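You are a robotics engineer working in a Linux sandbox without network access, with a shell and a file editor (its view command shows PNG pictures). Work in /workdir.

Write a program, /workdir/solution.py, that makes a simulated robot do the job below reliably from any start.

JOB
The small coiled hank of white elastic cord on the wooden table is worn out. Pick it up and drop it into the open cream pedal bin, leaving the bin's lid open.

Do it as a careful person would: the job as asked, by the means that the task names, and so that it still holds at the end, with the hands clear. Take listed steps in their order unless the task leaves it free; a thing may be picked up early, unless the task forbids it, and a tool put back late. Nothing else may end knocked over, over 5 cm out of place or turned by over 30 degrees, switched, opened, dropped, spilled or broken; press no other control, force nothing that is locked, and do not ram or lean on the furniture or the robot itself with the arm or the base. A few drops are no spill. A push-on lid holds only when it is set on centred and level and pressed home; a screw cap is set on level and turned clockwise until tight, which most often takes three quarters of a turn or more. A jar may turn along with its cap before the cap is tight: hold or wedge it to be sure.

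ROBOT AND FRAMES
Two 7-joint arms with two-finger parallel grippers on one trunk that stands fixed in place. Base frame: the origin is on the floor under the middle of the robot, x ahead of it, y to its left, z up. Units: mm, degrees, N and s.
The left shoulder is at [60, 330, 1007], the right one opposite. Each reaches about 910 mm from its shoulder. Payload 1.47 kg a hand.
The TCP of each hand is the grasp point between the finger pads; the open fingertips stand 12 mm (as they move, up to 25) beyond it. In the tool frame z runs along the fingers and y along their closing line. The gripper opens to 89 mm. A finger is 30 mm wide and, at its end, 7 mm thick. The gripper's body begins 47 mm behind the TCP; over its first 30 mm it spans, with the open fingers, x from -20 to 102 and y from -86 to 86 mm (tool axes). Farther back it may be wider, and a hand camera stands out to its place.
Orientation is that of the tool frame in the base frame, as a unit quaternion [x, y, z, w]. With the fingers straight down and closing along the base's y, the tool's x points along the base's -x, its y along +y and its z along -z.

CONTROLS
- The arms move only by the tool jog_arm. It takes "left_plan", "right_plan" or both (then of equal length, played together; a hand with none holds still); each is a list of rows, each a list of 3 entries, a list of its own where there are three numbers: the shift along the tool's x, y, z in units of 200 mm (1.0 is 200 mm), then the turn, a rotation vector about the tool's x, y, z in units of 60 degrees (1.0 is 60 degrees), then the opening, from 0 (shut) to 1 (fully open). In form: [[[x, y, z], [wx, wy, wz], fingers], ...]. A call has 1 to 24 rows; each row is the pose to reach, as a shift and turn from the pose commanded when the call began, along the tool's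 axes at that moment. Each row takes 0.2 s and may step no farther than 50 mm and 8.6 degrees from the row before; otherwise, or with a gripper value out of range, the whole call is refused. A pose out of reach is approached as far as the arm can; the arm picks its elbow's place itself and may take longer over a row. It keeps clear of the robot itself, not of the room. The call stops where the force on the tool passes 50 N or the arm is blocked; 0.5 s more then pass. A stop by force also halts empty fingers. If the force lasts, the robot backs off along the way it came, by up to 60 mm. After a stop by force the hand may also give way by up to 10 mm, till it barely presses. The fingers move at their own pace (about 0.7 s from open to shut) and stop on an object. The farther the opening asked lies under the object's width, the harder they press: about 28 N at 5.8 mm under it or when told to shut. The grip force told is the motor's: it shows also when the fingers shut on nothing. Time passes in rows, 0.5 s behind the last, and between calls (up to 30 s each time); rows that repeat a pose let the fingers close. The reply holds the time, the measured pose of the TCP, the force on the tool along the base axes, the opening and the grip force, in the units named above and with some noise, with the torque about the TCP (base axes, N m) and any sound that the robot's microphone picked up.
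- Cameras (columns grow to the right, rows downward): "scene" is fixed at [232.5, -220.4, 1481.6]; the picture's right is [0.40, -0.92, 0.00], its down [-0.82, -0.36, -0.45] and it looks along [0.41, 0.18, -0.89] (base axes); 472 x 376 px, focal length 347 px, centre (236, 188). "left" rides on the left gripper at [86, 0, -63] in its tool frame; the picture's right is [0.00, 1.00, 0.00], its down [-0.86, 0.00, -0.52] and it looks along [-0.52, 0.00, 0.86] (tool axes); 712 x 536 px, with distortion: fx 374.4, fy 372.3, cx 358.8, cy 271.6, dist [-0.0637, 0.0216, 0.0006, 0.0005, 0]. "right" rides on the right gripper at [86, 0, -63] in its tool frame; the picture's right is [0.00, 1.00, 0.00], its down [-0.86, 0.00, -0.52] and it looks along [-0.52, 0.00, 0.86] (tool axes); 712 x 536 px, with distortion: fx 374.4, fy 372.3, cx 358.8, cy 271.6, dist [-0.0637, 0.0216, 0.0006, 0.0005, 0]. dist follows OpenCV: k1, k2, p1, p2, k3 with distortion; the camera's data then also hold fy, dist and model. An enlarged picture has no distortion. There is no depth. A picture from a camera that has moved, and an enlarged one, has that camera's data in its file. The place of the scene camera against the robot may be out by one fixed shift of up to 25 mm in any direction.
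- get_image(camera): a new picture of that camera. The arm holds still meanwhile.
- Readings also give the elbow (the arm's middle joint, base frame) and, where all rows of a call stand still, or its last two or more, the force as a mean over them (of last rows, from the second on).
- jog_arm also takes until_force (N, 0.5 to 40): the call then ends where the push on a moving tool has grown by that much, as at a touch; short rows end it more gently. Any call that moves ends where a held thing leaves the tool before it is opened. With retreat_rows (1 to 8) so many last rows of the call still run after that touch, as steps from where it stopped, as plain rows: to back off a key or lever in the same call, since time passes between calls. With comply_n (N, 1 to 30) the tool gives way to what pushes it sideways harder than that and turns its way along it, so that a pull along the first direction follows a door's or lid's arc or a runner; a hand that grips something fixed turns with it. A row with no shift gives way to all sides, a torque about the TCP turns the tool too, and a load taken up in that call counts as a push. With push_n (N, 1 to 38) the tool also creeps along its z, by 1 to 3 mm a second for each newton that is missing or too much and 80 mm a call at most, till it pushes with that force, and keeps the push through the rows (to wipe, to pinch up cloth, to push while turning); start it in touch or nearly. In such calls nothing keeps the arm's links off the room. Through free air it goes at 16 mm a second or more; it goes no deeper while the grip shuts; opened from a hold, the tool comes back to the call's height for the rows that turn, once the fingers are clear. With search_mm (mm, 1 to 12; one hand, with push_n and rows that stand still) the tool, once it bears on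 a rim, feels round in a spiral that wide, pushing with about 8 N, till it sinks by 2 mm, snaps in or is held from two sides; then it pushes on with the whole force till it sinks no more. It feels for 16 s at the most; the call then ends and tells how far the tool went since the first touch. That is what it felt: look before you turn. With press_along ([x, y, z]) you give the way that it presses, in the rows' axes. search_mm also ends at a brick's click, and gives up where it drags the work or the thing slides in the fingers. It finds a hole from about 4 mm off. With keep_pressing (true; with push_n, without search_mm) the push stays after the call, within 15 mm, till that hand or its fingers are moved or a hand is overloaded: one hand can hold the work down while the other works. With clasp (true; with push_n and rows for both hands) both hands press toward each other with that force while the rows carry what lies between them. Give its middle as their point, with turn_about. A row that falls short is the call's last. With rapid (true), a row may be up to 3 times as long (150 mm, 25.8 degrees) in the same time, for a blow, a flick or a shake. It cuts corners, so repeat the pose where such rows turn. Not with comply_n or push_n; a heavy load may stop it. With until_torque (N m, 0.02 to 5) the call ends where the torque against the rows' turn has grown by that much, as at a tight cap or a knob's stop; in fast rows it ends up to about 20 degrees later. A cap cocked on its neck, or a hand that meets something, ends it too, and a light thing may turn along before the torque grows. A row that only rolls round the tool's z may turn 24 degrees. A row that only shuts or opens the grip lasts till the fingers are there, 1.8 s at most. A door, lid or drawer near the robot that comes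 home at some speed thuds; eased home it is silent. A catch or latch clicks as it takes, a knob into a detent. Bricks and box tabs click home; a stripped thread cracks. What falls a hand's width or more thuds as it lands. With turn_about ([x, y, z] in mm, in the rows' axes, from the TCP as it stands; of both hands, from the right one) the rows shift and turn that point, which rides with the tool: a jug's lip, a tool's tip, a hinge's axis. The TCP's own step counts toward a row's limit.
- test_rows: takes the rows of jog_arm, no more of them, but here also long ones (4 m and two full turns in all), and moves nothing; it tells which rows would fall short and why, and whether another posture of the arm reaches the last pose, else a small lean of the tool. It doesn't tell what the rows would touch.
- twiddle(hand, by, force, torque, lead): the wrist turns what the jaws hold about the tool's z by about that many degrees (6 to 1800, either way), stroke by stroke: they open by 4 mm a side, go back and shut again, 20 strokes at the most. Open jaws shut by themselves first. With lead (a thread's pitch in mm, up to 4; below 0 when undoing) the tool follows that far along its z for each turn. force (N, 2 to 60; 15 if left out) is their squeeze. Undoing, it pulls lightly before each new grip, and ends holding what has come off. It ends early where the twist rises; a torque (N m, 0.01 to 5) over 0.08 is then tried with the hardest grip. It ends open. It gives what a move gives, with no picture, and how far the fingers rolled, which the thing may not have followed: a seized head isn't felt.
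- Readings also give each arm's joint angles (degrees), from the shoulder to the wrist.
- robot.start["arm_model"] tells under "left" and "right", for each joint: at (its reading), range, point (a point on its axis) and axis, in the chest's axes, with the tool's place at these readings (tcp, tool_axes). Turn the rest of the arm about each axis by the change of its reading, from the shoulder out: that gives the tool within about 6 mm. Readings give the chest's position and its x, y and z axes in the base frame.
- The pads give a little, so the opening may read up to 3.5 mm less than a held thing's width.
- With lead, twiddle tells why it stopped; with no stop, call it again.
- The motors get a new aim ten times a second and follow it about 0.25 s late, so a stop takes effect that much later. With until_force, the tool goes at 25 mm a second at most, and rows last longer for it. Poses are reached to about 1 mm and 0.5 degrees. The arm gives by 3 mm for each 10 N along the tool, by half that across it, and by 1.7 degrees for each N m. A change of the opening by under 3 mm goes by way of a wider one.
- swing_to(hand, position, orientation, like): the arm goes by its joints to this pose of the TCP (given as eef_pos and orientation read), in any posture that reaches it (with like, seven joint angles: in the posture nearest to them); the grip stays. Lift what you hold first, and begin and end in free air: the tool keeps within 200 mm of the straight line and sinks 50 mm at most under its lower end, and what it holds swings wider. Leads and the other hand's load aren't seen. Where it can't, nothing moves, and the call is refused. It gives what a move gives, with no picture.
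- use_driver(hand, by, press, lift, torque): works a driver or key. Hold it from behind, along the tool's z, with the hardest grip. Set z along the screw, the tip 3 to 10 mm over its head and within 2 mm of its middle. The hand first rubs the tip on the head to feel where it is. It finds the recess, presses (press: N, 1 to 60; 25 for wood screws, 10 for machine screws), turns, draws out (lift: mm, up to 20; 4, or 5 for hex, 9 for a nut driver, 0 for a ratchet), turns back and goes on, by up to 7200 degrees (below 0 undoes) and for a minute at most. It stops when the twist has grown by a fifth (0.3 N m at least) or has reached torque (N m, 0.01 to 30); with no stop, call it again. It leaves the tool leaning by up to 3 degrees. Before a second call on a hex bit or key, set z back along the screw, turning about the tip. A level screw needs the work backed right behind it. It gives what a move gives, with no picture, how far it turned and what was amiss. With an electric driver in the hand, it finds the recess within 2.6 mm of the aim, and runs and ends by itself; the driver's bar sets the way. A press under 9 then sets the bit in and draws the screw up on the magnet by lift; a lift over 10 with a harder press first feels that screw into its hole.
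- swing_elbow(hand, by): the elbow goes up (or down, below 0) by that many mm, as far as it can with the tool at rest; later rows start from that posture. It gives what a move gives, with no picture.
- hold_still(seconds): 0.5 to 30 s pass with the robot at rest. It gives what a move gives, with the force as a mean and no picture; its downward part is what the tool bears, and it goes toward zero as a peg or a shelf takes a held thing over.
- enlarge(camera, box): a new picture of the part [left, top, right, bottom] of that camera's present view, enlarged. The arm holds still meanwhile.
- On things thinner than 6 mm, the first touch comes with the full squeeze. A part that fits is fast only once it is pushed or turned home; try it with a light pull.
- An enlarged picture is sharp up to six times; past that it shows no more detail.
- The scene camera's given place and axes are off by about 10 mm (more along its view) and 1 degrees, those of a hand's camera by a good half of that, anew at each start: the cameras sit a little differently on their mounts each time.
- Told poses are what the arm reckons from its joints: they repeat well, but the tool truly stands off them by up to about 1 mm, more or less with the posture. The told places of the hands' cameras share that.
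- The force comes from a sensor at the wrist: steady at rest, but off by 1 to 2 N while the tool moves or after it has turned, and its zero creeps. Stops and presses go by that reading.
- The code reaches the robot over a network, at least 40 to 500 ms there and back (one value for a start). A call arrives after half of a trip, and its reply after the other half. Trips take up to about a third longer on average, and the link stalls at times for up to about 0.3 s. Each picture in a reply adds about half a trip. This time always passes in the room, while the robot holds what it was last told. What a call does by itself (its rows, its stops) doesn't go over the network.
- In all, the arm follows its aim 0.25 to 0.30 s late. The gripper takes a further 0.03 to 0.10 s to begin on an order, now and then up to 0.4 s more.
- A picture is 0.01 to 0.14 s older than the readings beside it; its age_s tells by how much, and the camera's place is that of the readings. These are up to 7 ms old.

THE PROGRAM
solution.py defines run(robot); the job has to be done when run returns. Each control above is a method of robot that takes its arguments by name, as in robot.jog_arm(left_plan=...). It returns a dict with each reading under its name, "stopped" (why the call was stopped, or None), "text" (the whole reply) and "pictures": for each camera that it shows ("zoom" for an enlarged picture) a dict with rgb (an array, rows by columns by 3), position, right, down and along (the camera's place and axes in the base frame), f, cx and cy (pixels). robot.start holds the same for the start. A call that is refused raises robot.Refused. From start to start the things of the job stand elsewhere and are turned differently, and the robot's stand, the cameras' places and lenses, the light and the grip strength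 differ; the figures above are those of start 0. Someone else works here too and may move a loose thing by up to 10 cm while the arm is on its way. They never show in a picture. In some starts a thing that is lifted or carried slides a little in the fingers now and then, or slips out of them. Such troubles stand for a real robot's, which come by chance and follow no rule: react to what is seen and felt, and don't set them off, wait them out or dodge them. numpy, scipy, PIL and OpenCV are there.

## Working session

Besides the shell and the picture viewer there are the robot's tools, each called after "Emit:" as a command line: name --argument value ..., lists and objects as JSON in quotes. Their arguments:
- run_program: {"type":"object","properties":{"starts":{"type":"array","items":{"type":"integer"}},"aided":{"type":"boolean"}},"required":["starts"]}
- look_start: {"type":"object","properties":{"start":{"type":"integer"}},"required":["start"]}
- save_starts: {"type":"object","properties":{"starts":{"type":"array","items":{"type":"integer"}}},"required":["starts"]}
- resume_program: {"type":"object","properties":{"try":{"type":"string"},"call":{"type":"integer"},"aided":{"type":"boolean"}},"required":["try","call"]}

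Start 0 reads:
time_s: 0.0
left_eef_pos: [598.9, 238.3, 939.2]
left_orientation: [0.0, 1.0, 0.0, 0.0]
left_force: [0.0, 0.0, 0.0]
left_torque: [0.0, 0.0, 0.0]
left_finger_gap: 88.9
left_grip_force: 0.1
left_joint angles: [-13.3, 17.5, 26.0, 101.3, -8.5, 63.1, -164.5]
left_elbow: [195.1, 338.0, 1271.9]
right_eef_pos: [564.1, -313.6, 1008.1]
right_orientation: [0.0, 1.0, 0.0, 0.0]
right_force: [0.0, 0.0, 0.0]
right_torque: [0.0, 0.0, 0.0]
right_finger_gap: 88.9
right_grip_force: 0.1
right_joint angles: [111.3, -45.0, -83.6, 100.7, -44.7, 86.9, -146.6]
right_elbow: [183.2, -500.0, 1218.2]
chest position: [0.1, 0.0, 1007.1]
chest axes: [[1.0, 0.0002, 0.0], [-0.0002, 1.0, 0.0], [0.0, 0.0, 1.0]]
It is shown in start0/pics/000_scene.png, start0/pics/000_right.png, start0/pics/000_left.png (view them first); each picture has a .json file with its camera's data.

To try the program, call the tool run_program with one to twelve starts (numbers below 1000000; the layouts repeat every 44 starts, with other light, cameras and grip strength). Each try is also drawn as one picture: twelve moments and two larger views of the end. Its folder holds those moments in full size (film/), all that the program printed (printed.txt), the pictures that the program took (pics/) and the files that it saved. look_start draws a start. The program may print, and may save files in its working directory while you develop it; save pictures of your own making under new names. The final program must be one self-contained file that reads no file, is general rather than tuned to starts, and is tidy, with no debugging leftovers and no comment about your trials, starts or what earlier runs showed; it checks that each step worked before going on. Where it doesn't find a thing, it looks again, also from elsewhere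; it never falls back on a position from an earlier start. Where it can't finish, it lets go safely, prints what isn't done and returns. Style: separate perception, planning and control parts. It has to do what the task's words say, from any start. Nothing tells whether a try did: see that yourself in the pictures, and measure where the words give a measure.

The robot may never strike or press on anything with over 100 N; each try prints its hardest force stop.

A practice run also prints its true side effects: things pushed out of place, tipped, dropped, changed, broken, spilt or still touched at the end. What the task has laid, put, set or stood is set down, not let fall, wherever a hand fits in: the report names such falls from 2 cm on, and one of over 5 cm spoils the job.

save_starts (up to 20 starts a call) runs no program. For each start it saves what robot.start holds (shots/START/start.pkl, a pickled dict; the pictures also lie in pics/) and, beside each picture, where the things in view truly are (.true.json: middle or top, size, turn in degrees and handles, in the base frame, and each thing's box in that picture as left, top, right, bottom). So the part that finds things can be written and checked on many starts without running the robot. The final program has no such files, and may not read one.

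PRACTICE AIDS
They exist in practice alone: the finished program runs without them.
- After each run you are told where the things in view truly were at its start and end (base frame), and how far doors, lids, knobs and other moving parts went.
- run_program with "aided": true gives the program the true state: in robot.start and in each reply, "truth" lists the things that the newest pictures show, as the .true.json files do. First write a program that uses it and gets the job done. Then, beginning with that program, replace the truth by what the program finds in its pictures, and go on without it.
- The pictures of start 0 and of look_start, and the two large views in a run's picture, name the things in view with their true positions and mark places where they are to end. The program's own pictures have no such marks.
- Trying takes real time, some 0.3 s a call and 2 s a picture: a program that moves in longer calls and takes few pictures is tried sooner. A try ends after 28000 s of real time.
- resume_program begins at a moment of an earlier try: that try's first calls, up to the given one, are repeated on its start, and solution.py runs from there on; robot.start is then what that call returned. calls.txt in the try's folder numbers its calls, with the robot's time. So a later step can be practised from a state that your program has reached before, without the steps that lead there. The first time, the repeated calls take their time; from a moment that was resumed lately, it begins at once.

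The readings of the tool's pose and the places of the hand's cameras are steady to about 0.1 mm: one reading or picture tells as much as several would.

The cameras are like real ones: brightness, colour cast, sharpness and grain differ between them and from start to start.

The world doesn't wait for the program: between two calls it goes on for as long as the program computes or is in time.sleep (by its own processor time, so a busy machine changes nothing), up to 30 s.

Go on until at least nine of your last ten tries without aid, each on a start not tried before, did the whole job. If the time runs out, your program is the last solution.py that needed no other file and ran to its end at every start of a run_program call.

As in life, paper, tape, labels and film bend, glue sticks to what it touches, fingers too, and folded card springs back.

```bash
cd /workdir; ls -laR . | head -50; cat start0/pics/*.json; nproc; python3 -c "import sys; print(sys.version)"; pip list 2>/dev/null
```

```text
.:
total 16
drwxr-xr-x  4 agent agent 4096 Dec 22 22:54 .
drwxr-xr-x 22 root  root  4096 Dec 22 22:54 ..
drwxr-xr-x  2 agent agent 4096 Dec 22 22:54 pics
drwxr-xr-x  3 agent agent 4096 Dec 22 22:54 start0

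./pics:
total 8
drwxr-xr-x 2 agent agent 4096 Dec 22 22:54 .
drwxr-xr-x 4 agent agent 4096 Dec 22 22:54 ..

./start0:
total 12
drwxr-xr-x 3 agent agent 4096 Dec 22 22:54 .
drwxr-xr-x 4 agent agent 4096 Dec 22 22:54 ..
drwxr-xr-x 2 agent agent 4096 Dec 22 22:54 pics

./start0/pics:
total 1444
drwxr-xr-x 2 agent agent   4096 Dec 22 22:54 .
drwxr-xr-x 3 agent agent   4096 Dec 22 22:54 ..
-rw-r--r-- 1 agent agent    272 Jan  1  1970 000_left.json
-rw-r--r-- 1 agent agent 669237 Jan  1  1970 000_left.png
-rw-r--r-- 1 agent agent    274 Jan  1  1970 000_right.json
-rw-r--r-- 1 agent agent 508538 Jan  1  1970 000_right.png
-rw-r--r-- 1 agent agent    196 Jan  1  1970 000_scene.json
-rw-r--r-- 1 agent agent 274124 Jan  1  1970 000_scene.png
{"position": [512.7, 239.3, 1002.1], "right": [-0.0015, 1.0, -0.0016], "down": [0.8558, 0.002, 0.5173], "along": [0.5173, -0.0006, -0.8558], "f": 374.4, "cx": 358.8, "cy": 271.6, "fy": 372.3, "dist": [-0.0637, 0.0216, 0.0006, 0.0005, 0], "model": "radial", "age_s": 0.023}{"position": [478.0, -313.0, 1071.7], "right": [-0.0002, 1.0, -0.0017], "down": [0.8555, 0.0011, 0.5177], "along": [0.5177, -0.0014, -0.8555], "f": 374.4, "cx": 358.8, "cy": 271.6, "fy": 372.3, "dist": [-0.0637, 0.0216, 0.0006, 0.0005, 0], "model": "radial", "age_s": 0.042}{"position": [232.5, -220.4, 1481.6], "right": [0.398, -0.9174, 0.0], "down": [-0.8199, -0.3558, -0.4485], "along": [0.4114, 0.1785, -0.8938], "f": 346.9, "cx": 236.0, "cy": 188.0, "age_s": 0.028}2
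3.13.15 (main, Aug  5 2026, 12:25:43) [GCC 15.3.0]
```

View /workdir/start0/pics/000_scene.png

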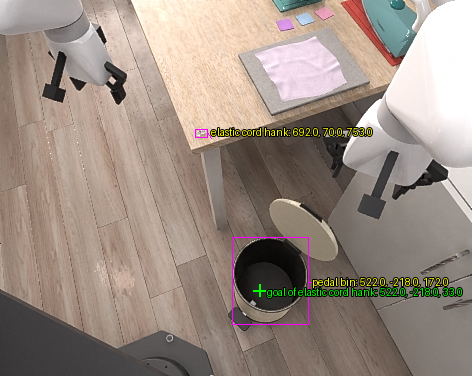

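View /workdir/start0/pics/000_right.png

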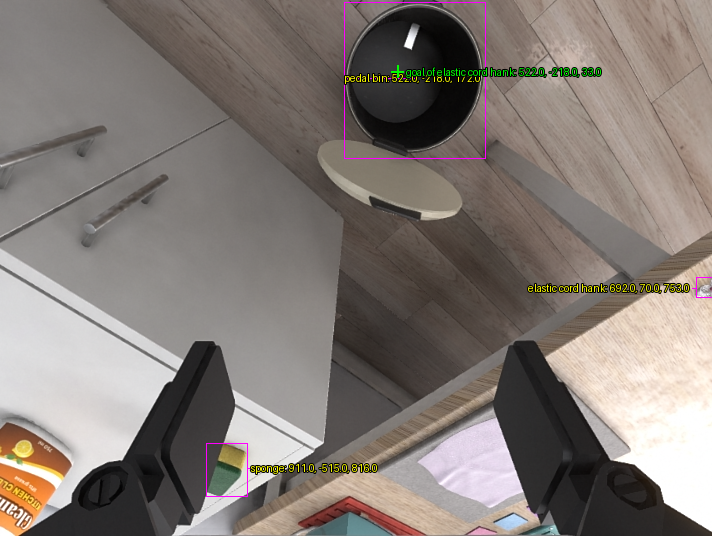

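View /workdir/start0/pics/000_left.png

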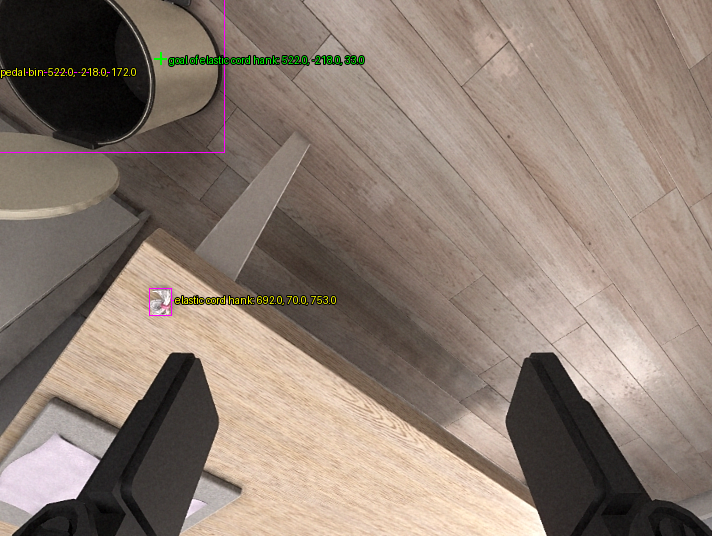

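Emit:
save_starts --starts '[0,1,2,3,4,5,6,7,8,9,10,11,12,13,14,15,16,17,18,19]'

```text
shots/0: start.pkl, pics/000_scene.true.json, pics/000_right.true.json, pics/000_left.true.json
shots/1: start.pkl, pics/000_scene.true.json, pics/000_right.true.json, pics/000_left.true.json
shots/2: start.pkl, pics/000_scene.true.json, pics/000_right.true.json, pics/000_left.true.json
shots/3: start.pkl, pics/000_scene.true.json, pics/000_right.true.json, pics/000_left.true.json
shots/4: start.pkl, pics/000_scene.true.json, pics/000_right.true.json, pics/000_left.true.json
shots/5: start.pkl, pics/000_scene.true.json, pics/000_right.true.json, pics/000_left.true.json
shots/6: start.pkl, pics/000_scene.true.json, pics/000_right.true.json, pics/000_left.true.json
shots/7: start.pkl, pics/000_scene.true.json, pics/000_right.true.json, pics/000_left.true.json
shots/8: start.pkl, pics/000_scene.true.json, pics/000_right.true.json, pics/000_left.true.json
shots/9: start.pkl, pics/000_scene.true.json, pics/000_right.true.json, pics/000_left.true.json
shots/10: start.pkl, pics/000_scene.true.json, pics/000_right.true.json, pics/000_left.true.json
shots/11: start.pkl, pics/000_scene.true.json, pics/000_right.true.json, pics/000_left.true.json
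shots/12: start.pkl, pics/000_scene.true.json, pics/000_right.true.json, pics/000_left.true.json
shots/13: start.pkl, pics/000_scene.true.json, pics/000_right.true.json, pics/000_left.true.json
shots/14: start.pkl, pics/000_scene.true.json, pics/000_right.true.json, pics/000_left.true.json
shots/15: start.pkl, pics/000_scene.true.json, pics/000_right.true.json, pics/000_left.true.json
shots/16: start.pkl, pics/000_scene.true.json, pics/000_right.true.json, pics/000_left.true.json
shots/17: start.pkl, pics/000_scene.true.json, pics/000_right.true.json, pics/000_left.true.json
shots/18: start.pkl, pics/000_scene.true.json, pics/000_right.true.json, pics/000_left.true.json
shots/19: start.pkl, pics/000_scene.true.json, pics/000_right.true.json, pics/000_left.true.json
```

```bash
cd /workdir; ls -R shots/0; cat shots/0/pics/*.true.json; python3 -c "
import pickle
s=pickle.load(open('shots/0/start.pkl','rb'))
for k,v in s.items():
    if k!='pictures': print(k,':',v)
print({k:(list(v.keys())) for k,v in s['pictures'].items()})
"
```

```text
shots/0:
pics
start.pkl

shots/0/pics:
000_left.json
000_left.png
000_left.true.json
000_right.json
000_right.png
000_right.true.json
000_scene.json
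000_scene.png
000_scene.true.json
{"time_s": 0.0, "things": [{"name": "elastic cord hank", "centre": [692.0, 70.0, 753.0], "size": [30.0, 24.0, 7.0], "yaw": -63.0, "tilt": 0, "foot_top_z": [750.0, 757.0], "box": [149, 288, 171, 315]}, {"name": "pedal bin", "centre": [522.0, -218.0, 172.0], "size": [250.0, 250.0, 345.0], "yaw": -109.0, "tilt": 0, "foot_top_z": [0.0, 345.0], "box": [-6, -5, 224, 152]}, {"name": "sponge", "centre": [911.0, -515.0, 816.0], "corners": [[910.0, -568.0, 803.0], [961.0, -495.0, 803.0], [912.0, -461.0, 803.0], [861.0, -534.0, 817.0]], "top_z": 832.0}]}{"time_s": 0.0, "things": [{"name": "elastic cord hank", "centre": [692.0, 70.0, 753.0], "size": [30.0, 24.0, 7.0], "yaw": -63.0, "tilt": 0, "foot_top_z": [750.0, 757.0], "box": [696, 277, 724, 297]}, {"name": "pedal bin", "centre": [522.0, -218.0, 172.0], "size": [250.0, 250.0, 345.0], "yaw": -109.0, "tilt": 0, "foot_top_z": [0.0, 345.0], "box": [344, 2, 485, 158]}, {"name": "sponge", "centre": [911.0, -515.0, 816.0], "corners": [[910.0, -568.0, 803.0], [961.0, -495.0, 803.0], [912.0, -461.0, 803.0], [861.0, -534.0, 817.0]], "top_z": 832.0, "box": [206, 443, 247, 496]}]}{"time_s": 0.0, "things": [{"name": "elastic cord hank", "centre": [692.0, 70.0, 753.0], "size": [30.0, 24.0, 7.0], "yaw": -63.0, "tilt": 0, "foot_top_z": [750.0, 757.0], "box": [195, 129, 207, 137]}, {"name": "pedal bin", "centre": [522.0, -218.0, 172.0], "size": [250.0, 250.0, 345.0], "yaw": -109.0, "tilt": 0, "foot_top_z": [0.0, 345.0], "box": [232, 237, 308, 324]}, {"name": "sponge", "centre": [911.0, -515.0, 816.0], "corners": [[910.0, -568.0, 803.0], [961.0, -495.0, 803.0], [912.0, -461.0, 803.0], [861.0, -534.0, 817.0]], "top_z": 832.0}]}stopped : None
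text : time_s: 0.0
left_eef_pos: [598.9, 238.3, 939.2]
left_orientation: [0.0, 1.0, 0.0, 0.0]
left_force: [0.0, 0.0, 0.0]
left_torque: [0.0, 0.0, 0.0]
left_finger_gap: 88.9
left_grip_force: 0.1
left_joint angles: [-13.3, 17.5, 26.0, 101.3, -8.5, 63.1, -164.5]
left_elbow: [195.1, 338.0, 1271.9]
right_eef_pos: [564.1, -313.6, 1008.1]
right_orientation: [0.0, 1.0, 0.0, 0.0]
right_force: [0.0, 0.0, 0.0]
right_torque: [0.0, 0.0, 0.0]
right_finger_gap: 88.9
right_grip_force: 0.1
right_joint angles: [111.3, -45.0, -83.6, 100.7, -44.7, 86.9, -146.6]
right_elbow: [183.2, -500.0, 1218.2]
chest position: [0.1, 0.0, 1007.1]
chest axes: [[1.0, 0.0002, 0.0], [-0.0002, 1.0, 0.0], [0.0, 0.0, 1.0]]
time_s : 0.0
left_eef_pos : [598.9, 238.3, 939.2]
left_orientation : [0.0, 1.0, 0.0, 0.0]
left_force : [0.0, 0.0, 0.0]
left_torque : [0.0, 0.0, 0.0]
left_finger_gap : 88.9
left_grip_force : 0.1
left_joint angles : [-13.3, 17.5, 26.0, 101.3, -8.5, 63.1, -164.5]
left_elbow : [195.1, 338.0, 1271.9]
right_eef_pos : [564.1, -313.6, 1008.1]
right_orientation : [0.0, 1.0, 0.0, 0.0]
right_force : [0.0, 0.0, 0.0]
right_torque : [0.0, 0.0, 0.0]
right_finger_gap : 88.9
right_grip_force : 0.1
right_joint angles : [111.3, -45.0, -83.6, 100.7, -44.7, 86.9, -146.6]
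right_elbow : [183.2, -500.0, 1218.2]
chest position : [0.1, 0.0, 1007.1]
chest axes : [[1.0, 0.0002, 0.0], [-0.0002, 1.0, 0.0], [0.0, 0.0, 1.0]]
arm_model : {'left': {'at': [-13.31, 17.45, 25.99, 101.32, -8.48, 63.15, -164.5], 'range': [[-175.0, 175.0], [-116.0, 118.0], [-175.0, 175.0], [-3.0, 181.0], [-175.0, 175.0], [-95.0, 178.0], [-175.0, 175.0]], 'point': [[60.0, 330.0, 0.0], [60.0, 330.0, 0.0], [145.5, 350.2, 279.5], [194.6, 338.2, 265.4], [525.5, 258.5, 179.1], [525.5, 258.5, 179.1], [598.8, 238.2, 82.1]], 'axis': [[0.0, 0.0, -1.0], [-0.2303, 0.9731, 0.0], [-0.2918, -0.0691, -0.954], [0.1998, 0.971, -0.1314], [-0.8599, 0.238, 0.4515], [0.2669, 0.9637, 0.0002], [-0.0002, -0.0001, 1.0]], 'slides': [False, False, False, False, False, False, False], 'tcp': [598.8, 238.2, -67.7], 'tool_axes': [[-1.0, -0.0004, -0.0002], [-0.0004, 1.0, 0.0001], [0.0002, 0.0001, -1.0]]}, 'right': {'at': [111.34, -44.99, -83.61, 100.73, -44.75, 86.86, -146.56], 'range': [[-175.0, 175.0], [-116.0, 118.0], [-175.0, 175.0], [-3.0, 181.0], [-175.0, 175.0], [-95.0, 178.0], [-175.0, 175.0]], 'point': [[60.0, -330.0, 0.0], [60.0, -330.0, 0.0], [135.4, -522.9, 207.2], [182.5, -500.1, 211.4], [500.5, -355.7, 247.8], [500.5, -355.7, 247.8], [564.0, -313.8, 150.8]], 'axis': [[0.0, 0.0, 1.0], [-0.9315, -0.3638, 0.0], [0.2572, -0.6585, 0.7073], [-0.3594, 0.6142, 0.7025], [0.8335, 0.5498, -0.0543], [-0.5507, 0.8347, -0.0006], [0.0007, -0.0002, -1.0]], 'slides': [False, False, False, False, False, False, False], 'tcp': [564.1, -313.9, 1.0], 'tool_axes': [[-1.0, 0.0004, -0.0007], [0.0004, 1.0, -0.0002], [0.0007, -0.0002, -1.0]]}}
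{'scene': ['position', 'right', 'down', 'along', 'f', 'cx', 'cy', 'age_s', 'rgb'], 'right': ['position', 'right', 'down', 'along', 'f', 'cx', 'cy', 'fy', 'dist', 'model', 'age_s', 'rgb'], 'left': ['position', 'right', 'down', 'along', 'f', 'cx', 'cy', 'fy', 'dist', 'model', 'age_s', 'rgb']}
```

Emit:
save_starts --starts '[20,21,22,23,24,25,26,27,28,29]'

```text
shots/20: start.pkl, pics/000_scene.true.json, pics/000_right.true.json, pics/000_left.true.json
shots/21: start.pkl, pics/000_scene.true.json, pics/000_right.true.json, pics/000_left.true.json
shots/22: start.pkl, pics/000_scene.true.json, pics/000_right.true.json, pics/000_left.true.json
shots/23: start.pkl, pics/000_scene.true.json, pics/000_right.true.json, pics/000_left.true.json
shots/24: start.pkl, pics/000_scene.true.json, pics/000_right.true.json, pics/000_left.true.json
shots/25: start.pkl, pics/000_scene.true.json, pics/000_right.true.json, pics/000_left.true.json
shots/26: start.pkl, pics/000_scene.true.json, pics/000_right.true.json, pics/000_left.true.json
shots/27: start.pkl, pics/000_scene.true.json, pics/000_right.true.json, pics/000_left.true.json
shots/28: start.pkl, pics/000_scene.true.json, pics/000_right.true.json, pics/000_left.true.json
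shots/29: start.pkl, pics/000_scene.true.json, pics/000_right.true.json, pics/000_left.true.json
```

```bash
cd /workdir; cat > summ.py <<'E'
import pickle,json,glob,os,numpy as np
from PIL import Image,ImageDraw
ids=sorted(int(d) for d in os.listdir('shots'))
for i in ids:
    s=pickle.load(open(f'shots/{i}/start.pkl','rb'))
    th={}
    for c in ['scene','left','right']:
        for t in json.load(open(f'shots/{i}/pics/000_{c}.true.json'))['things']:
            d=th.setdefault(t['name'],dict(t,seen=''))
            if 'box' in t: d['seen']+=c[0]
    print(i,s['left_eef_pos'],s['right_eef_pos'],s['pictures']['scene']['position'],round(s['pictures']['scene']['f']),s['chest position'])
    for n,t in th.items(): print('    ',n,t['centre'],t.get('size'),t.get('yaw'),t.get('foot_top_z'),t['seen'])
E
python3 summ.py
```

```text
0 [598.9, 238.3, 939.2] [564.1, -313.6, 1008.1] [ 232.5 -220.4 1481.6] 347 [0.1, 0.0, 1007.1]
     elastic cord hank [692.0, 70.0, 753.0] [30.0, 24.0, 7.0] -63.0 [750.0, 757.0] slr
     pedal bin [522.0, -218.0, 172.0] [250.0, 250.0, 345.0] -109.0 [0.0, 345.0] slr
     sponge [911.0, -515.0, 816.0] None None None r
1 [620.8, 164.9, 970.2] [394.1, -243.0, 1042.5] [ 223.3  -21.6 1687.4] 430 [-0.0, -0.1, 1007.0]
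     elastic cord hank [675.0, 309.0, 753.0] [30.0, 24.0, 7.0] -128.0 [750.0, 757.0] sl
     pedal bin [340.0, -431.0, 172.0] [250.0, 250.0, 345.0] 28.0 [0.0, 345.0] sr
     cotton square [775.0, 34.0, 763.0] None None None slr
     wool pressing mat [780.0, 38.0, 756.0] [240.0, 300.0, 12.0] -90.0 [750.0, 762.0] slr
     stiff felt square [815.0, 225.0, 751.0] [45.0, 45.0, 3.0] -96.0 [750.0, 753.0] lllrr
     die press lever [856.0, 330.0, 881.0] None None None lr
     tailor's chalk [711.0, 532.0, 753.0] [52.0, 46.0, 7.0] -70.0 [750.0, 757.0] sl
2 [444.8, 130.4, 1034.0] [431.1, -298.0, 1042.9] [ 401.7 -205.6 1502.9] 516 [0.0, 0.0, 1007.0]
     elastic cord hank [627.0, -39.0, 753.0] [30.0, 24.0, 7.0] -151.0 [750.0, 757.0] slr
     pedal bin [407.0, -91.0, 172.0] [250.0, 250.0, 345.0] 49.0 [0.0, 345.0] slr
3 [317.0, 439.6, 1032.3] [460.1, 49.6, 1035.4] [ 332.9  377.4 1629.6] 401 [-0.2, 0.1, 1006.9]
     elastic cord hank [464.0, 632.0, 753.0] [30.0, 24.0, 7.0] -26.0 [750.0, 757.0] sl
     pedal bin [581.0, -58.0, 172.0] [250.0, 250.0, 345.0] 77.0 [0.0, 345.0] slr
     die press lever [584.0, 768.0, 881.0] None None None sl
4 [450.1, 108.2, 978.8] [554.1, -339.1, 1019.4] [ 876.4  172.3 1816.9] 516 [0.1, 0.0, 1007.0]
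     elastic cord hank [760.0, 83.0, 753.0] [30.0, 24.0, 7.0] -160.0 [750.0, 757.0] slr
     pedal bin [508.0, -185.0, 172.0] [250.0, 250.0, 345.0] -131.0 [0.0, 345.0] slr
     sponge [911.0, -515.0, 816.0] None None None r
5 [468.7, 255.5, 980.1] [449.8, -207.6, 1008.2] [ 848.4  -13.6 1595.3] 440 [-0.1, 0.0, 1006.9]
     elastic cord hank [825.0, 250.0, 753.0] [30.0, 24.0, 7.0] 1.0 [750.0, 757.0] slr
     pedal bin [373.0, -226.0, 172.0] [250.0, 250.0, 345.0] -91.0 [0.0, 345.0] slr
6 [472.3, 640.4, 985.1] [578.9, -272.5, 944.9] [ 327.1  108.6 1686.6] 516 [0.1, 0.1, 1007.0]
     elastic cord hank [718.0, 149.0, 753.0] [30.0, 24.0, 7.0] -60.0 [750.0, 757.0] s
     pedal bin [619.0, -290.0, 172.0] [250.0, 250.0, 345.0] -144.0 [0.0, 345.0] slr
     sponge [840.0, -515.0, 816.0] None None None sr
     cotton square [926.0, -100.0, 763.0] None None None sr
     wool pressing mat [932.0, -100.0, 756.0] [240.0, 300.0, 12.0] -135.0 [750.0, 762.0] sr
7 [529.9, 230.0, 934.4] [404.2, -224.7, 1037.0] [ 900.8   53.2 1504. ] 428 [-0.1, -0.0, 1006.9]
     elastic cord hank [790.0, 117.0, 753.0] [30.0, 24.0, 7.0] 177.0 [750.0, 757.0] sl
     pedal bin [438.0, -137.0, 172.0] [250.0, 250.0, 345.0] -73.0 [0.0, 345.0] slr
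8 [343.7, 612.7, 960.6] [425.5, -181.9, 1040.5] [ 801.3  -18.5 1609.6] 347 [0.1, 0.0, 1006.8]
     elastic cord hank [735.0, 210.0, 753.0] [30.0, 24.0, 7.0] -162.0 [750.0, 757.0] slr
     pedal bin [682.0, -163.0, 172.0] [250.0, 250.0, 345.0] -65.0 [0.0, 345.0] slr
9 [430.1, 170.4, 1039.7] [566.0, -312.5, 1009.4] [ 867.7 -130.2 1500.6] 420 [-0.2, -0.1, 1007.0]
     elastic cord hank [748.0, 154.0, 753.0] [30.0, 24.0, 7.0] 166.0 [750.0, 757.0] sl
     pedal bin [569.0, -218.0, 172.0] [250.0, 250.0, 345.0] 22.0 [0.0, 345.0] slr
     sponge [875.0, -479.0, 816.0] None None None r
10 [527.9, 199.7, 950.5] [527.0, -275.2, 945.5] [ 267.3 -242.6 1513.8] 354 [-0.1, -0.0, 1007.0]
     elastic cord hank [745.0, 79.0, 753.0] [30.0, 24.0, 7.0] 104.0 [750.0, 757.0] slr
     pedal bin [423.0, -79.0, 172.0] [250.0, 250.0, 345.0] 70.0 [0.0, 345.0] slr
11 [439.3, 144.5, 1030.9] [545.6, -250.1, 943.2] [ 832.6  109.9 1560.7] 401 [0.0, 0.0, 1007.1]
     elastic cord hank [600.0, 325.0, 753.0] [30.0, 24.0, 7.0] 13.0 [750.0, 757.0] sl
     pedal bin [514.0, -362.0, 172.0] [250.0, 250.0, 345.0] 134.0 [0.0, 345.0] slr
12 [330.4, 625.5, 973.4] [429.4, -173.4, 1005.8] [ 612.5   10.7 1622.7] 275 [-0.3, -0.0, 1007.0]
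     elastic cord hank [821.0, 285.0, 753.0] [30.0, 24.0, 7.0] -13.0 [750.0, 757.0] sr
     pedal bin [416.0, -187.0, 172.0] [250.0, 250.0, 345.0] -79.0 [0.0, 345.0] slr
13 [537.2, 160.6, 961.6] [458.3, -306.2, 967.8] [ 733.4 -475.9 1463.6] 300 [-0.2, 0.0, 1007.0]
     elastic cord hank [759.0, 61.0, 753.0] [30.0, 24.0, 7.0] 98.0 [750.0, 757.0] slr
     pedal bin [729.0, -303.0, 172.0] [250.0, 250.0, 345.0] 151.0 [0.0, 345.0] slr
14 [614.9, 185.8, 936.4] [520.2, -375.3, 938.6] [ 758.7 -210.6 1519.8] 484 [0.1, 0.0, 1007.1]
     elastic cord hank [728.0, 27.0, 753.0] [30.0, 24.0, 7.0] 136.0 [750.0, 757.0] sl
     pedal bin [581.0, -199.0, 172.0] [250.0, 250.0, 345.0] -85.0 [0.0, 345.0] slr
     sponge [875.0, -479.0, 816.0] None None None r
15 [442.2, 136.0, 1012.4] [481.8, -230.5, 1009.2] [ 579.8   44.  1637.4] 452 [-0.1, 0.1, 1007.0]
     elastic cord hank [452.0, 266.0, 753.0] [30.0, 24.0, 7.0] 1.0 [750.0, 757.0] sl
     pedal bin [531.0, -401.0, 172.0] [250.0, 250.0, 345.0] 128.0 [0.0, 345.0] slr
     cotton square [675.0, 34.0, 763.0] None None None slr
     wool pressing mat [680.0, 38.0, 756.0] [240.0, 300.0, 12.0] -90.0 [750.0, 762.0] slr
     stiff felt square [715.0, 225.0, 751.0] [45.0, 45.0, 3.0] -96.0 [750.0, 753.0] sllrr
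     die press lever [756.0, 330.0, 881.0] None None None l
16 [420.2, 194.1, 1021.4] [468.9, -255.6, 975.5] [ 676.6  260.2 1536.8] 476 [-0.1, -0.1, 1007.0]
     elastic cord hank [909.0, 168.0, 753.0] [30.0, 24.0, 7.0] -164.0 [750.0, 757.0] slr
     pedal bin [606.0, -255.0, 172.0] [250.0, 250.0, 345.0] -69.0 [0.0, 345.0] slr
17 [496.9, 231.9, 957.4] [590.7, -211.6, 946.7] [ 620.2  129.7 1654.1] 368 [-0.1, -0.1, 1007.0]
     elastic cord hank [906.0, 287.0, 753.0] [30.0, 24.0, 7.0] -4.0 [750.0, 757.0] sl
     pedal bin [465.0, -297.0, 172.0] [250.0, 250.0, 345.0] 87.0 [0.0, 345.0] slr
     sponge [875.0, -479.0, 816.0] None None None r
     cotton square [961.0, -64.0, 763.0] None None None slr
     wool pressing mat [967.0, -65.0, 756.0] [240.0, 300.0, 12.0] -135.0 [750.0, 762.0] slr
18 [494.5, 407.6, 967.1] [486.3, -99.7, 1039.9] [ 330.   149.4 1566.2] 341 [0.1, -0.1, 1007.0]
     elastic cord hank [791.0, 227.0, 753.0] [30.0, 24.0, 7.0] 121.0 [750.0, 757.0] sr
     pedal bin [397.0, 86.0, 172.0] [250.0, 250.0, 345.0] 10.0 [0.0, 345.0] slr
19 [455.2, 209.5, 1008.1] [559.8, -309.8, 1024.7] [ 828.4  213.  1467.2] 392 [0.1, -0.3, 1006.9]
     elastic cord hank [798.0, 105.0, 753.0] [30.0, 24.0, 7.0] 140.0 [750.0, 757.0] slr
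     pedal bin [560.0, -130.0, 172.0] [250.0, 250.0, 345.0] 112.0 [0.0, 345.0] slr
20 [445.1, 245.6, 1025.9] [605.6, -228.4, 985.9] [ 851.1  132.4 1494.5] 454 [-0.0, 0.1, 1006.8]
     elastic cord hank [735.0, 221.0, 753.0] [30.0, 24.0, 7.0] -144.0 [750.0, 757.0] sl
     pedal bin [501.0, -143.0, 172.0] [250.0, 250.0, 345.0] 117.0 [0.0, 345.0] slr
     sponge [875.0, -479.0, 816.0] None None None r
21 [309.6, 643.7, 1001.5] [530.1, -193.3, 954.7] [ 789.9  -13.4 1602.3] 325 [0.2, -0.2, 1007.0]
     elastic cord hank [737.0, 348.0, 753.0] [30.0, 24.0, 7.0] -48.0 [750.0, 757.0] s
     pedal bin [433.0, -171.0, 172.0] [250.0, 250.0, 345.0] -109.0 [0.0, 345.0] slr
22 [470.2, 215.6, 1001.5] [466.5, -209.6, 1025.9] [ 878.7  -42.3 1575.5] 416 [0.1, -0.0, 1007.0]
     elastic cord hank [832.0, 256.0, 753.0] [30.0, 24.0, 7.0] -76.0 [750.0, 757.0] slr
     pedal bin [518.0, -262.0, 172.0] [250.0, 250.0, 345.0] 105.0 [0.0, 345.0] slr
23 [441.0, 140.9, 1014.6] [548.9, -246.1, 946.9] [ 710.3 -107.1 1592.2] 349 [0.1, 0.2, 1007.0]
     elastic cord hank [536.0, 265.0, 753.0] [30.0, 24.0, 7.0] -23.0 [750.0, 757.0] sl
     pedal bin [630.0, -326.0, 172.0] [250.0, 250.0, 345.0] -176.0 [0.0, 345.0] sr
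     cotton square [725.0, -16.0, 763.0] None None None slr
     wool pressing mat [730.0, -12.0, 756.0] [240.0, 300.0, 12.0] -90.0 [750.0, 762.0] slr
     die press lever [806.0, 280.0, 881.0] None None None sl
     stiff felt square [765.0, 175.0, 751.0] [45.0, 45.0, 3.0] -96.0 [750.0, 753.0] sl
     sponge [958.0, -370.0, 816.0] None None None lr
24 [498.7, 602.1, 973.8] [433.6, -325.0, 1025.3] [ 800.7 -106.6 1647.3] 348 [-0.0, 0.1, 1007.2]
     elastic cord hank [722.0, 100.0, 753.0] [30.0, 24.0, 7.0] 99.0 [750.0, 757.0] sr
     pedal bin [485.0, -338.0, 172.0] [250.0, 250.0, 345.0] -56.0 [0.0, 345.0] slr
25 [461.8, 267.9, 964.4] [451.9, -99.1, 1008.6] [ 769.5  143.7 1521. ] 405 [0.1, 0.2, 1006.8]
     elastic cord hank [825.0, 91.0, 753.0] [30.0, 24.0, 7.0] -92.0 [750.0, 757.0] slr
     pedal bin [445.0, 97.0, 172.0] [250.0, 250.0, 345.0] 38.0 [0.0, 345.0] slr
26 [438.2, 151.2, 1034.3] [630.6, -214.2, 942.8] [ 448.8 -246.5 1579.6] 304 [0.0, 0.1, 1007.1]
     elastic cord hank [597.0, 297.0, 753.0] [30.0, 24.0, 7.0] -68.0 [750.0, 757.0] sl
     pedal bin [562.0, -303.0, 172.0] [250.0, 250.0, 345.0] -84.0 [0.0, 345.0] slr
     sponge [1008.0, -220.0, 816.0] None None None sr
     cotton square [775.0, 134.0, 763.0] None None None slr
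     wool pressing mat [780.0, 138.0, 756.0] [240.0, 300.0, 12.0] -90.0 [750.0, 762.0] slr
27 [422.7, 187.9, 1042.6] [521.7, -261.0, 962.1] [ 737.3  -55.  1506.8] 462 [0.1, 0.1, 1006.9]
     elastic cord hank [764.0, 58.0, 753.0] [30.0, 24.0, 7.0] -168.0 [750.0, 757.0] slr
     pedal bin [552.0, -112.0, 172.0] [250.0, 250.0, 345.0] 20.0 [0.0, 345.0] slr
     sponge [805.0, -479.0, 816.0] None None None r
28 [471.0, 251.9, 970.5] [474.5, -131.5, 964.0] [ 511.3    5.5 1562.6] 463 [0.0, 0.0, 1007.0]
     elastic cord hank [783.0, 125.0, 753.0] [30.0, 24.0, 7.0] -36.0 [750.0, 757.0] sl
     pedal bin [381.0, 67.0, 172.0] [250.0, 250.0, 345.0] 56.0 [0.0, 345.0] slr
29 [503.8, 83.4, 1000.6] [475.2, -339.9, 1022.5] [ 730.5 -111.  1536.4] 509 [-0.0, -0.1, 1007.0]
     elastic cord hank [747.0, 6.0, 753.0] [30.0, 24.0, 7.0] -54.0 [750.0, 757.0] slr
     pedal bin [414.0, -225.0, 172.0] [250.0, 250.0, 345.0] -3.0 [0.0, 345.0] slr
```

```bash
cd /workdir; mkdir -p view; cat > mont.py <<'E'
import pickle,json,sys,cv2,numpy as np
def tile(i,c):
    s=pickle.load(open(f'shots/{i}/start.pkl','rb'))
    im=np.ascontiguousarray(s['pictures'][c]['rgb'][:,:,::-1])
    for t in json.load(open(f'shots/{i}/pics/000_{c}.true.json'))['things']:
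        if 'box' in t and t['name'].startswith('elastic'):
            b=t['box']; cv2.rectangle(im,(b[0]-8,b[1]-8),(b[2]+8,b[3]+8),(255,0,255),1)
    cv2.putText(im,f'{i} {im.shape[1]}x{im.shape[0]}',(5,20),0,0.6,(0,255,0),2)
    return im
def mont(ts,n,w,h):
    ts=[cv2.resize(t,(w,h)) if t.shape[:2]!=(h,w) else t for t in ts]
    while len(ts)%n: ts.append(np.zeros_like(ts[0]))
    return np.vstack([np.hstack(ts[k:k+n]) for k in range(0,len(ts),n)])
if __name__=='__main__':
    for k in range(0,30,12):
        cv2.imwrite(f'view/scene{k}.png',mont([tile(i,'scene') for i in range(k,min(30,k+12))],4,472,376))
E
python3 mont.py
```

```text
(no output)
```

View /workdir/view/scene0.png

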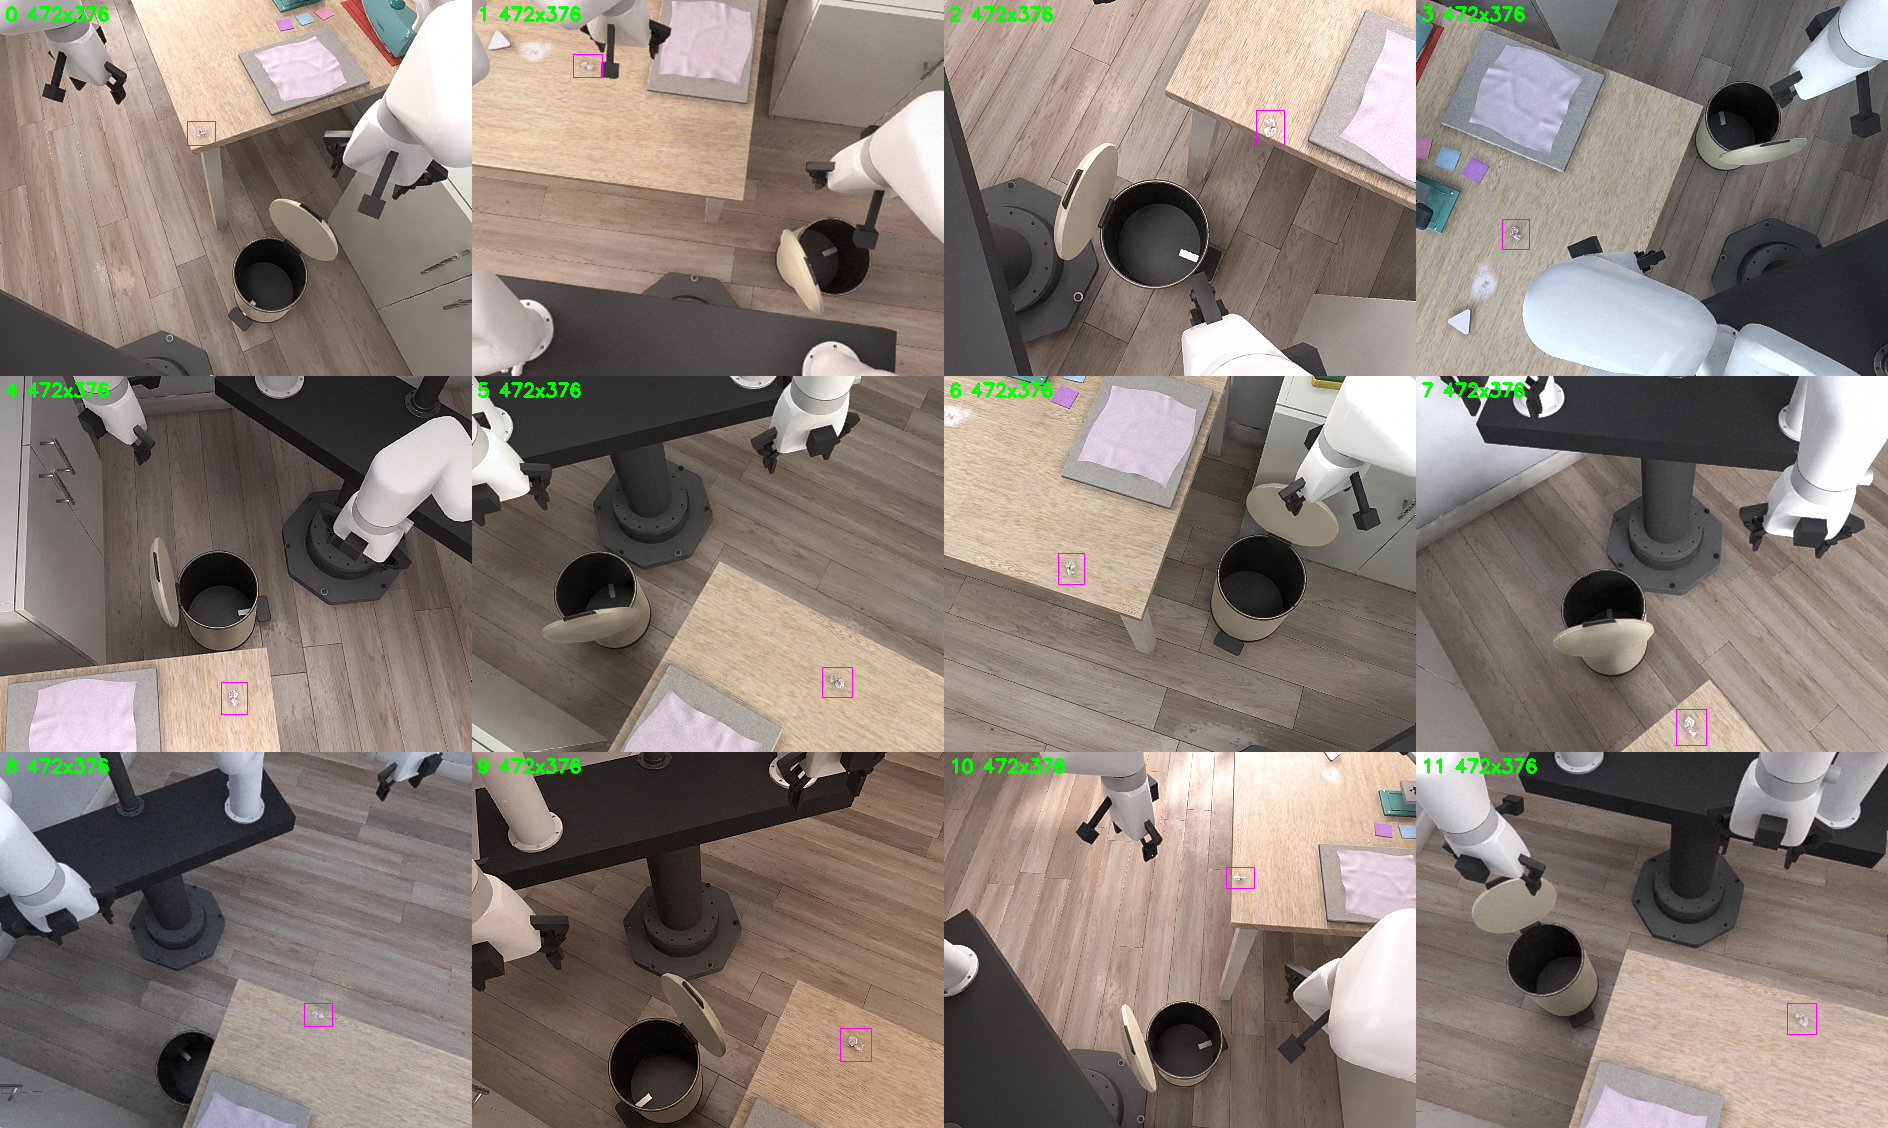

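View /workdir/view/scene12.png

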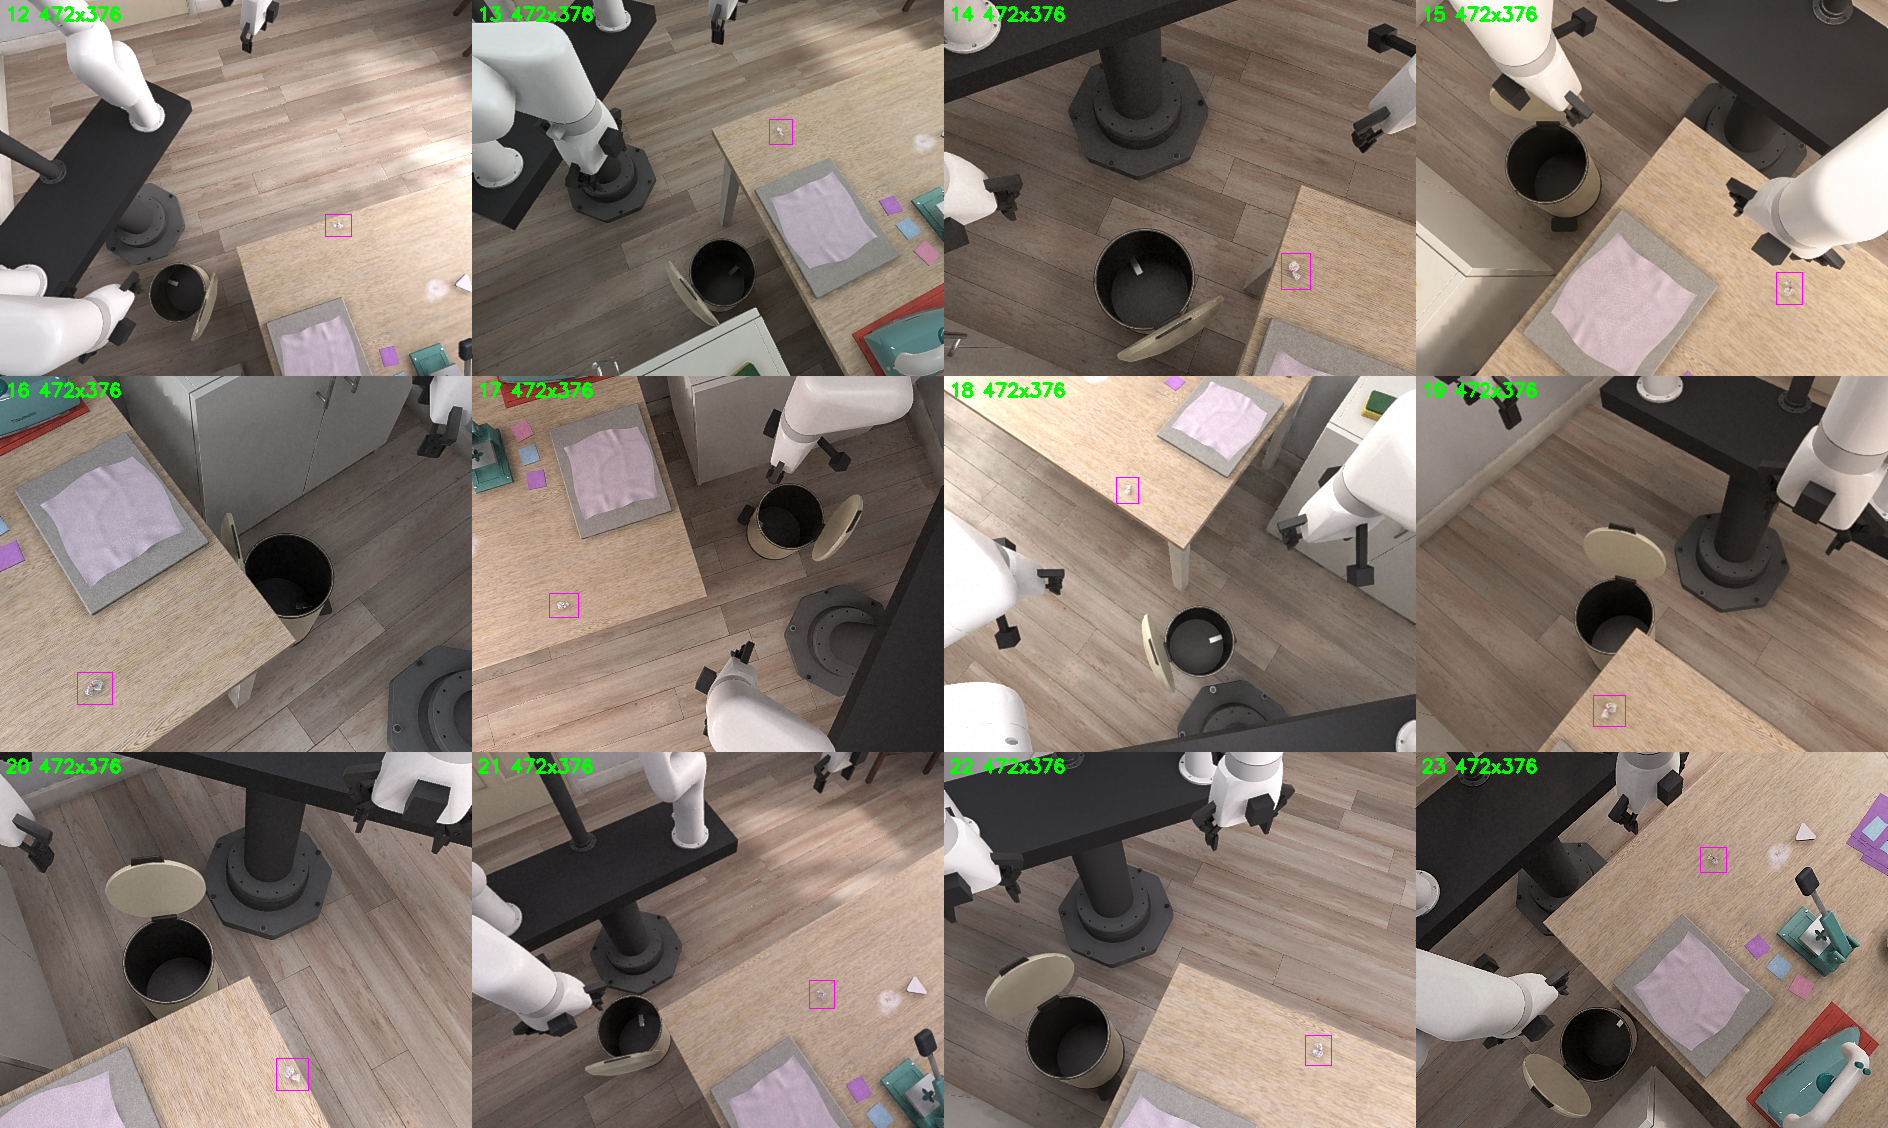

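View /workdir/view/scene24.png

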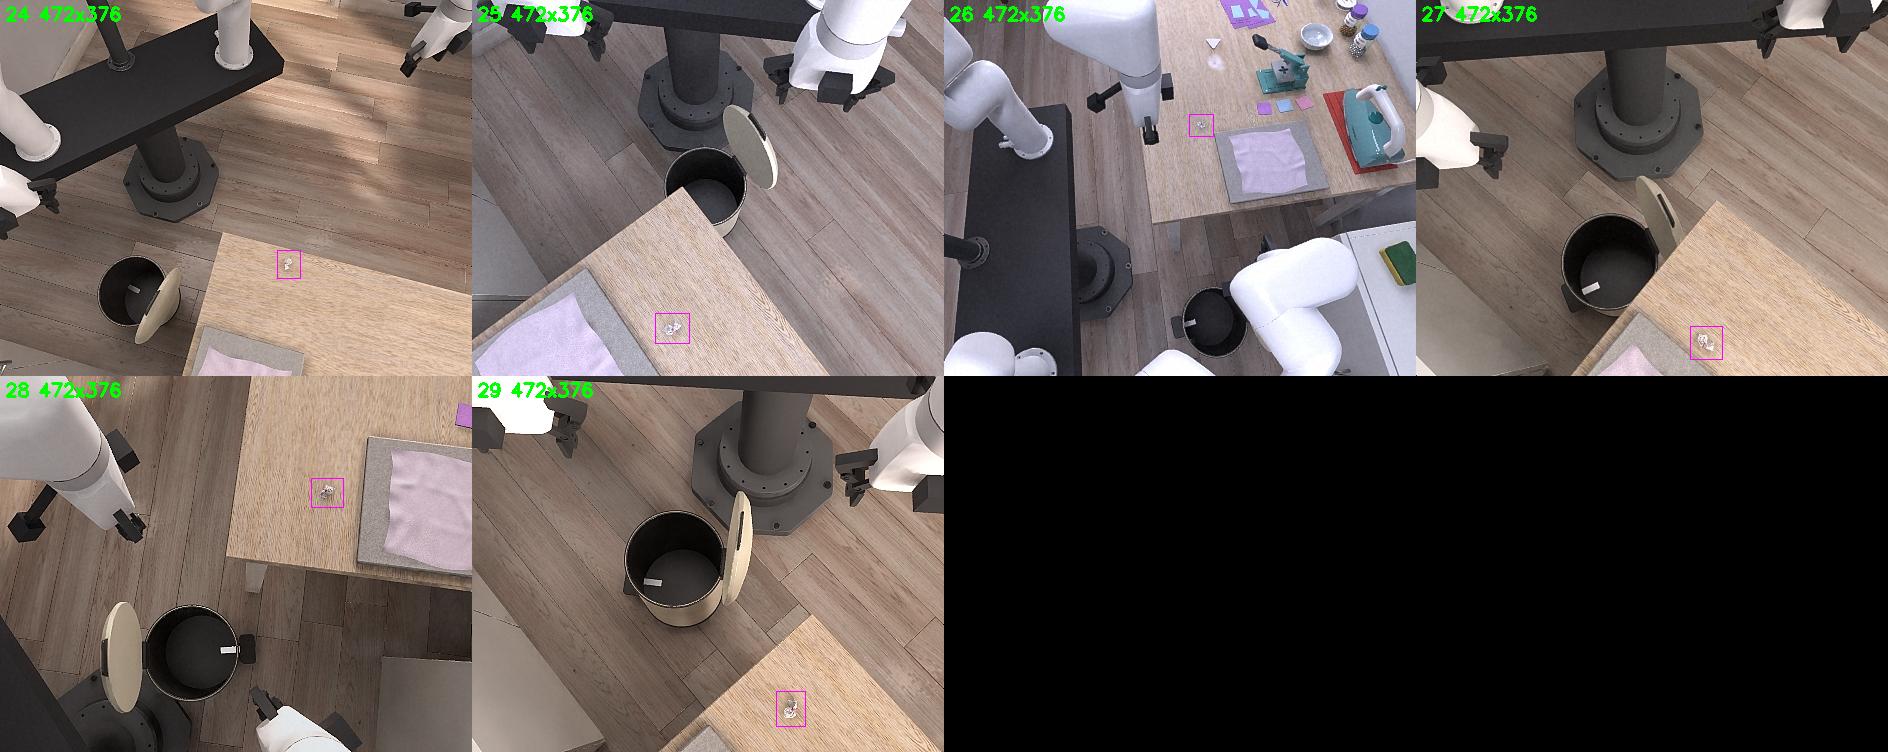

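```bash
cd /workdir; python3 - <<'E'
from mont import *
cv2.imwrite('view/left0.png',mont([tile(i,'left') for i in [1,2,3,5,11,15,16,17,23,26,25,28]],4,474,357))
cv2.imwrite('view/right0.png',mont([tile(i,'right') for i in [1,2,3,6,8,13,15,16,18,23,25,26]],4,474,357))
ts=[]
for i in range(30):
    s=pickle.load(open(f'shots/{i}/start.pkl','rb'))
    for t in json.load(open(f'shots/{i}/pics/000_left.true.json'))['things']:
        if 'box' in t and t['name'].startswith('elastic'):
            b=t['box']; im=s['pictures']['left']['rgb'][:,:,::-1]
            c=cv2.getRectSubPix(np.ascontiguousarray(im),(70,70),((b[0]+b[2])/2,(b[1]+b[3])/2))
            c=cv2.resize(c,(280,280),interpolation=cv2.INTER_CUBIC); cv2.putText(c,f"{i} {t['yaw']}",(5,20),0,0.6,(0,255,0),2); ts.append(c)
cv2.imwrite('view/hanks.png',mont(ts,6,280,280))
E
```

```text
(no output)
```

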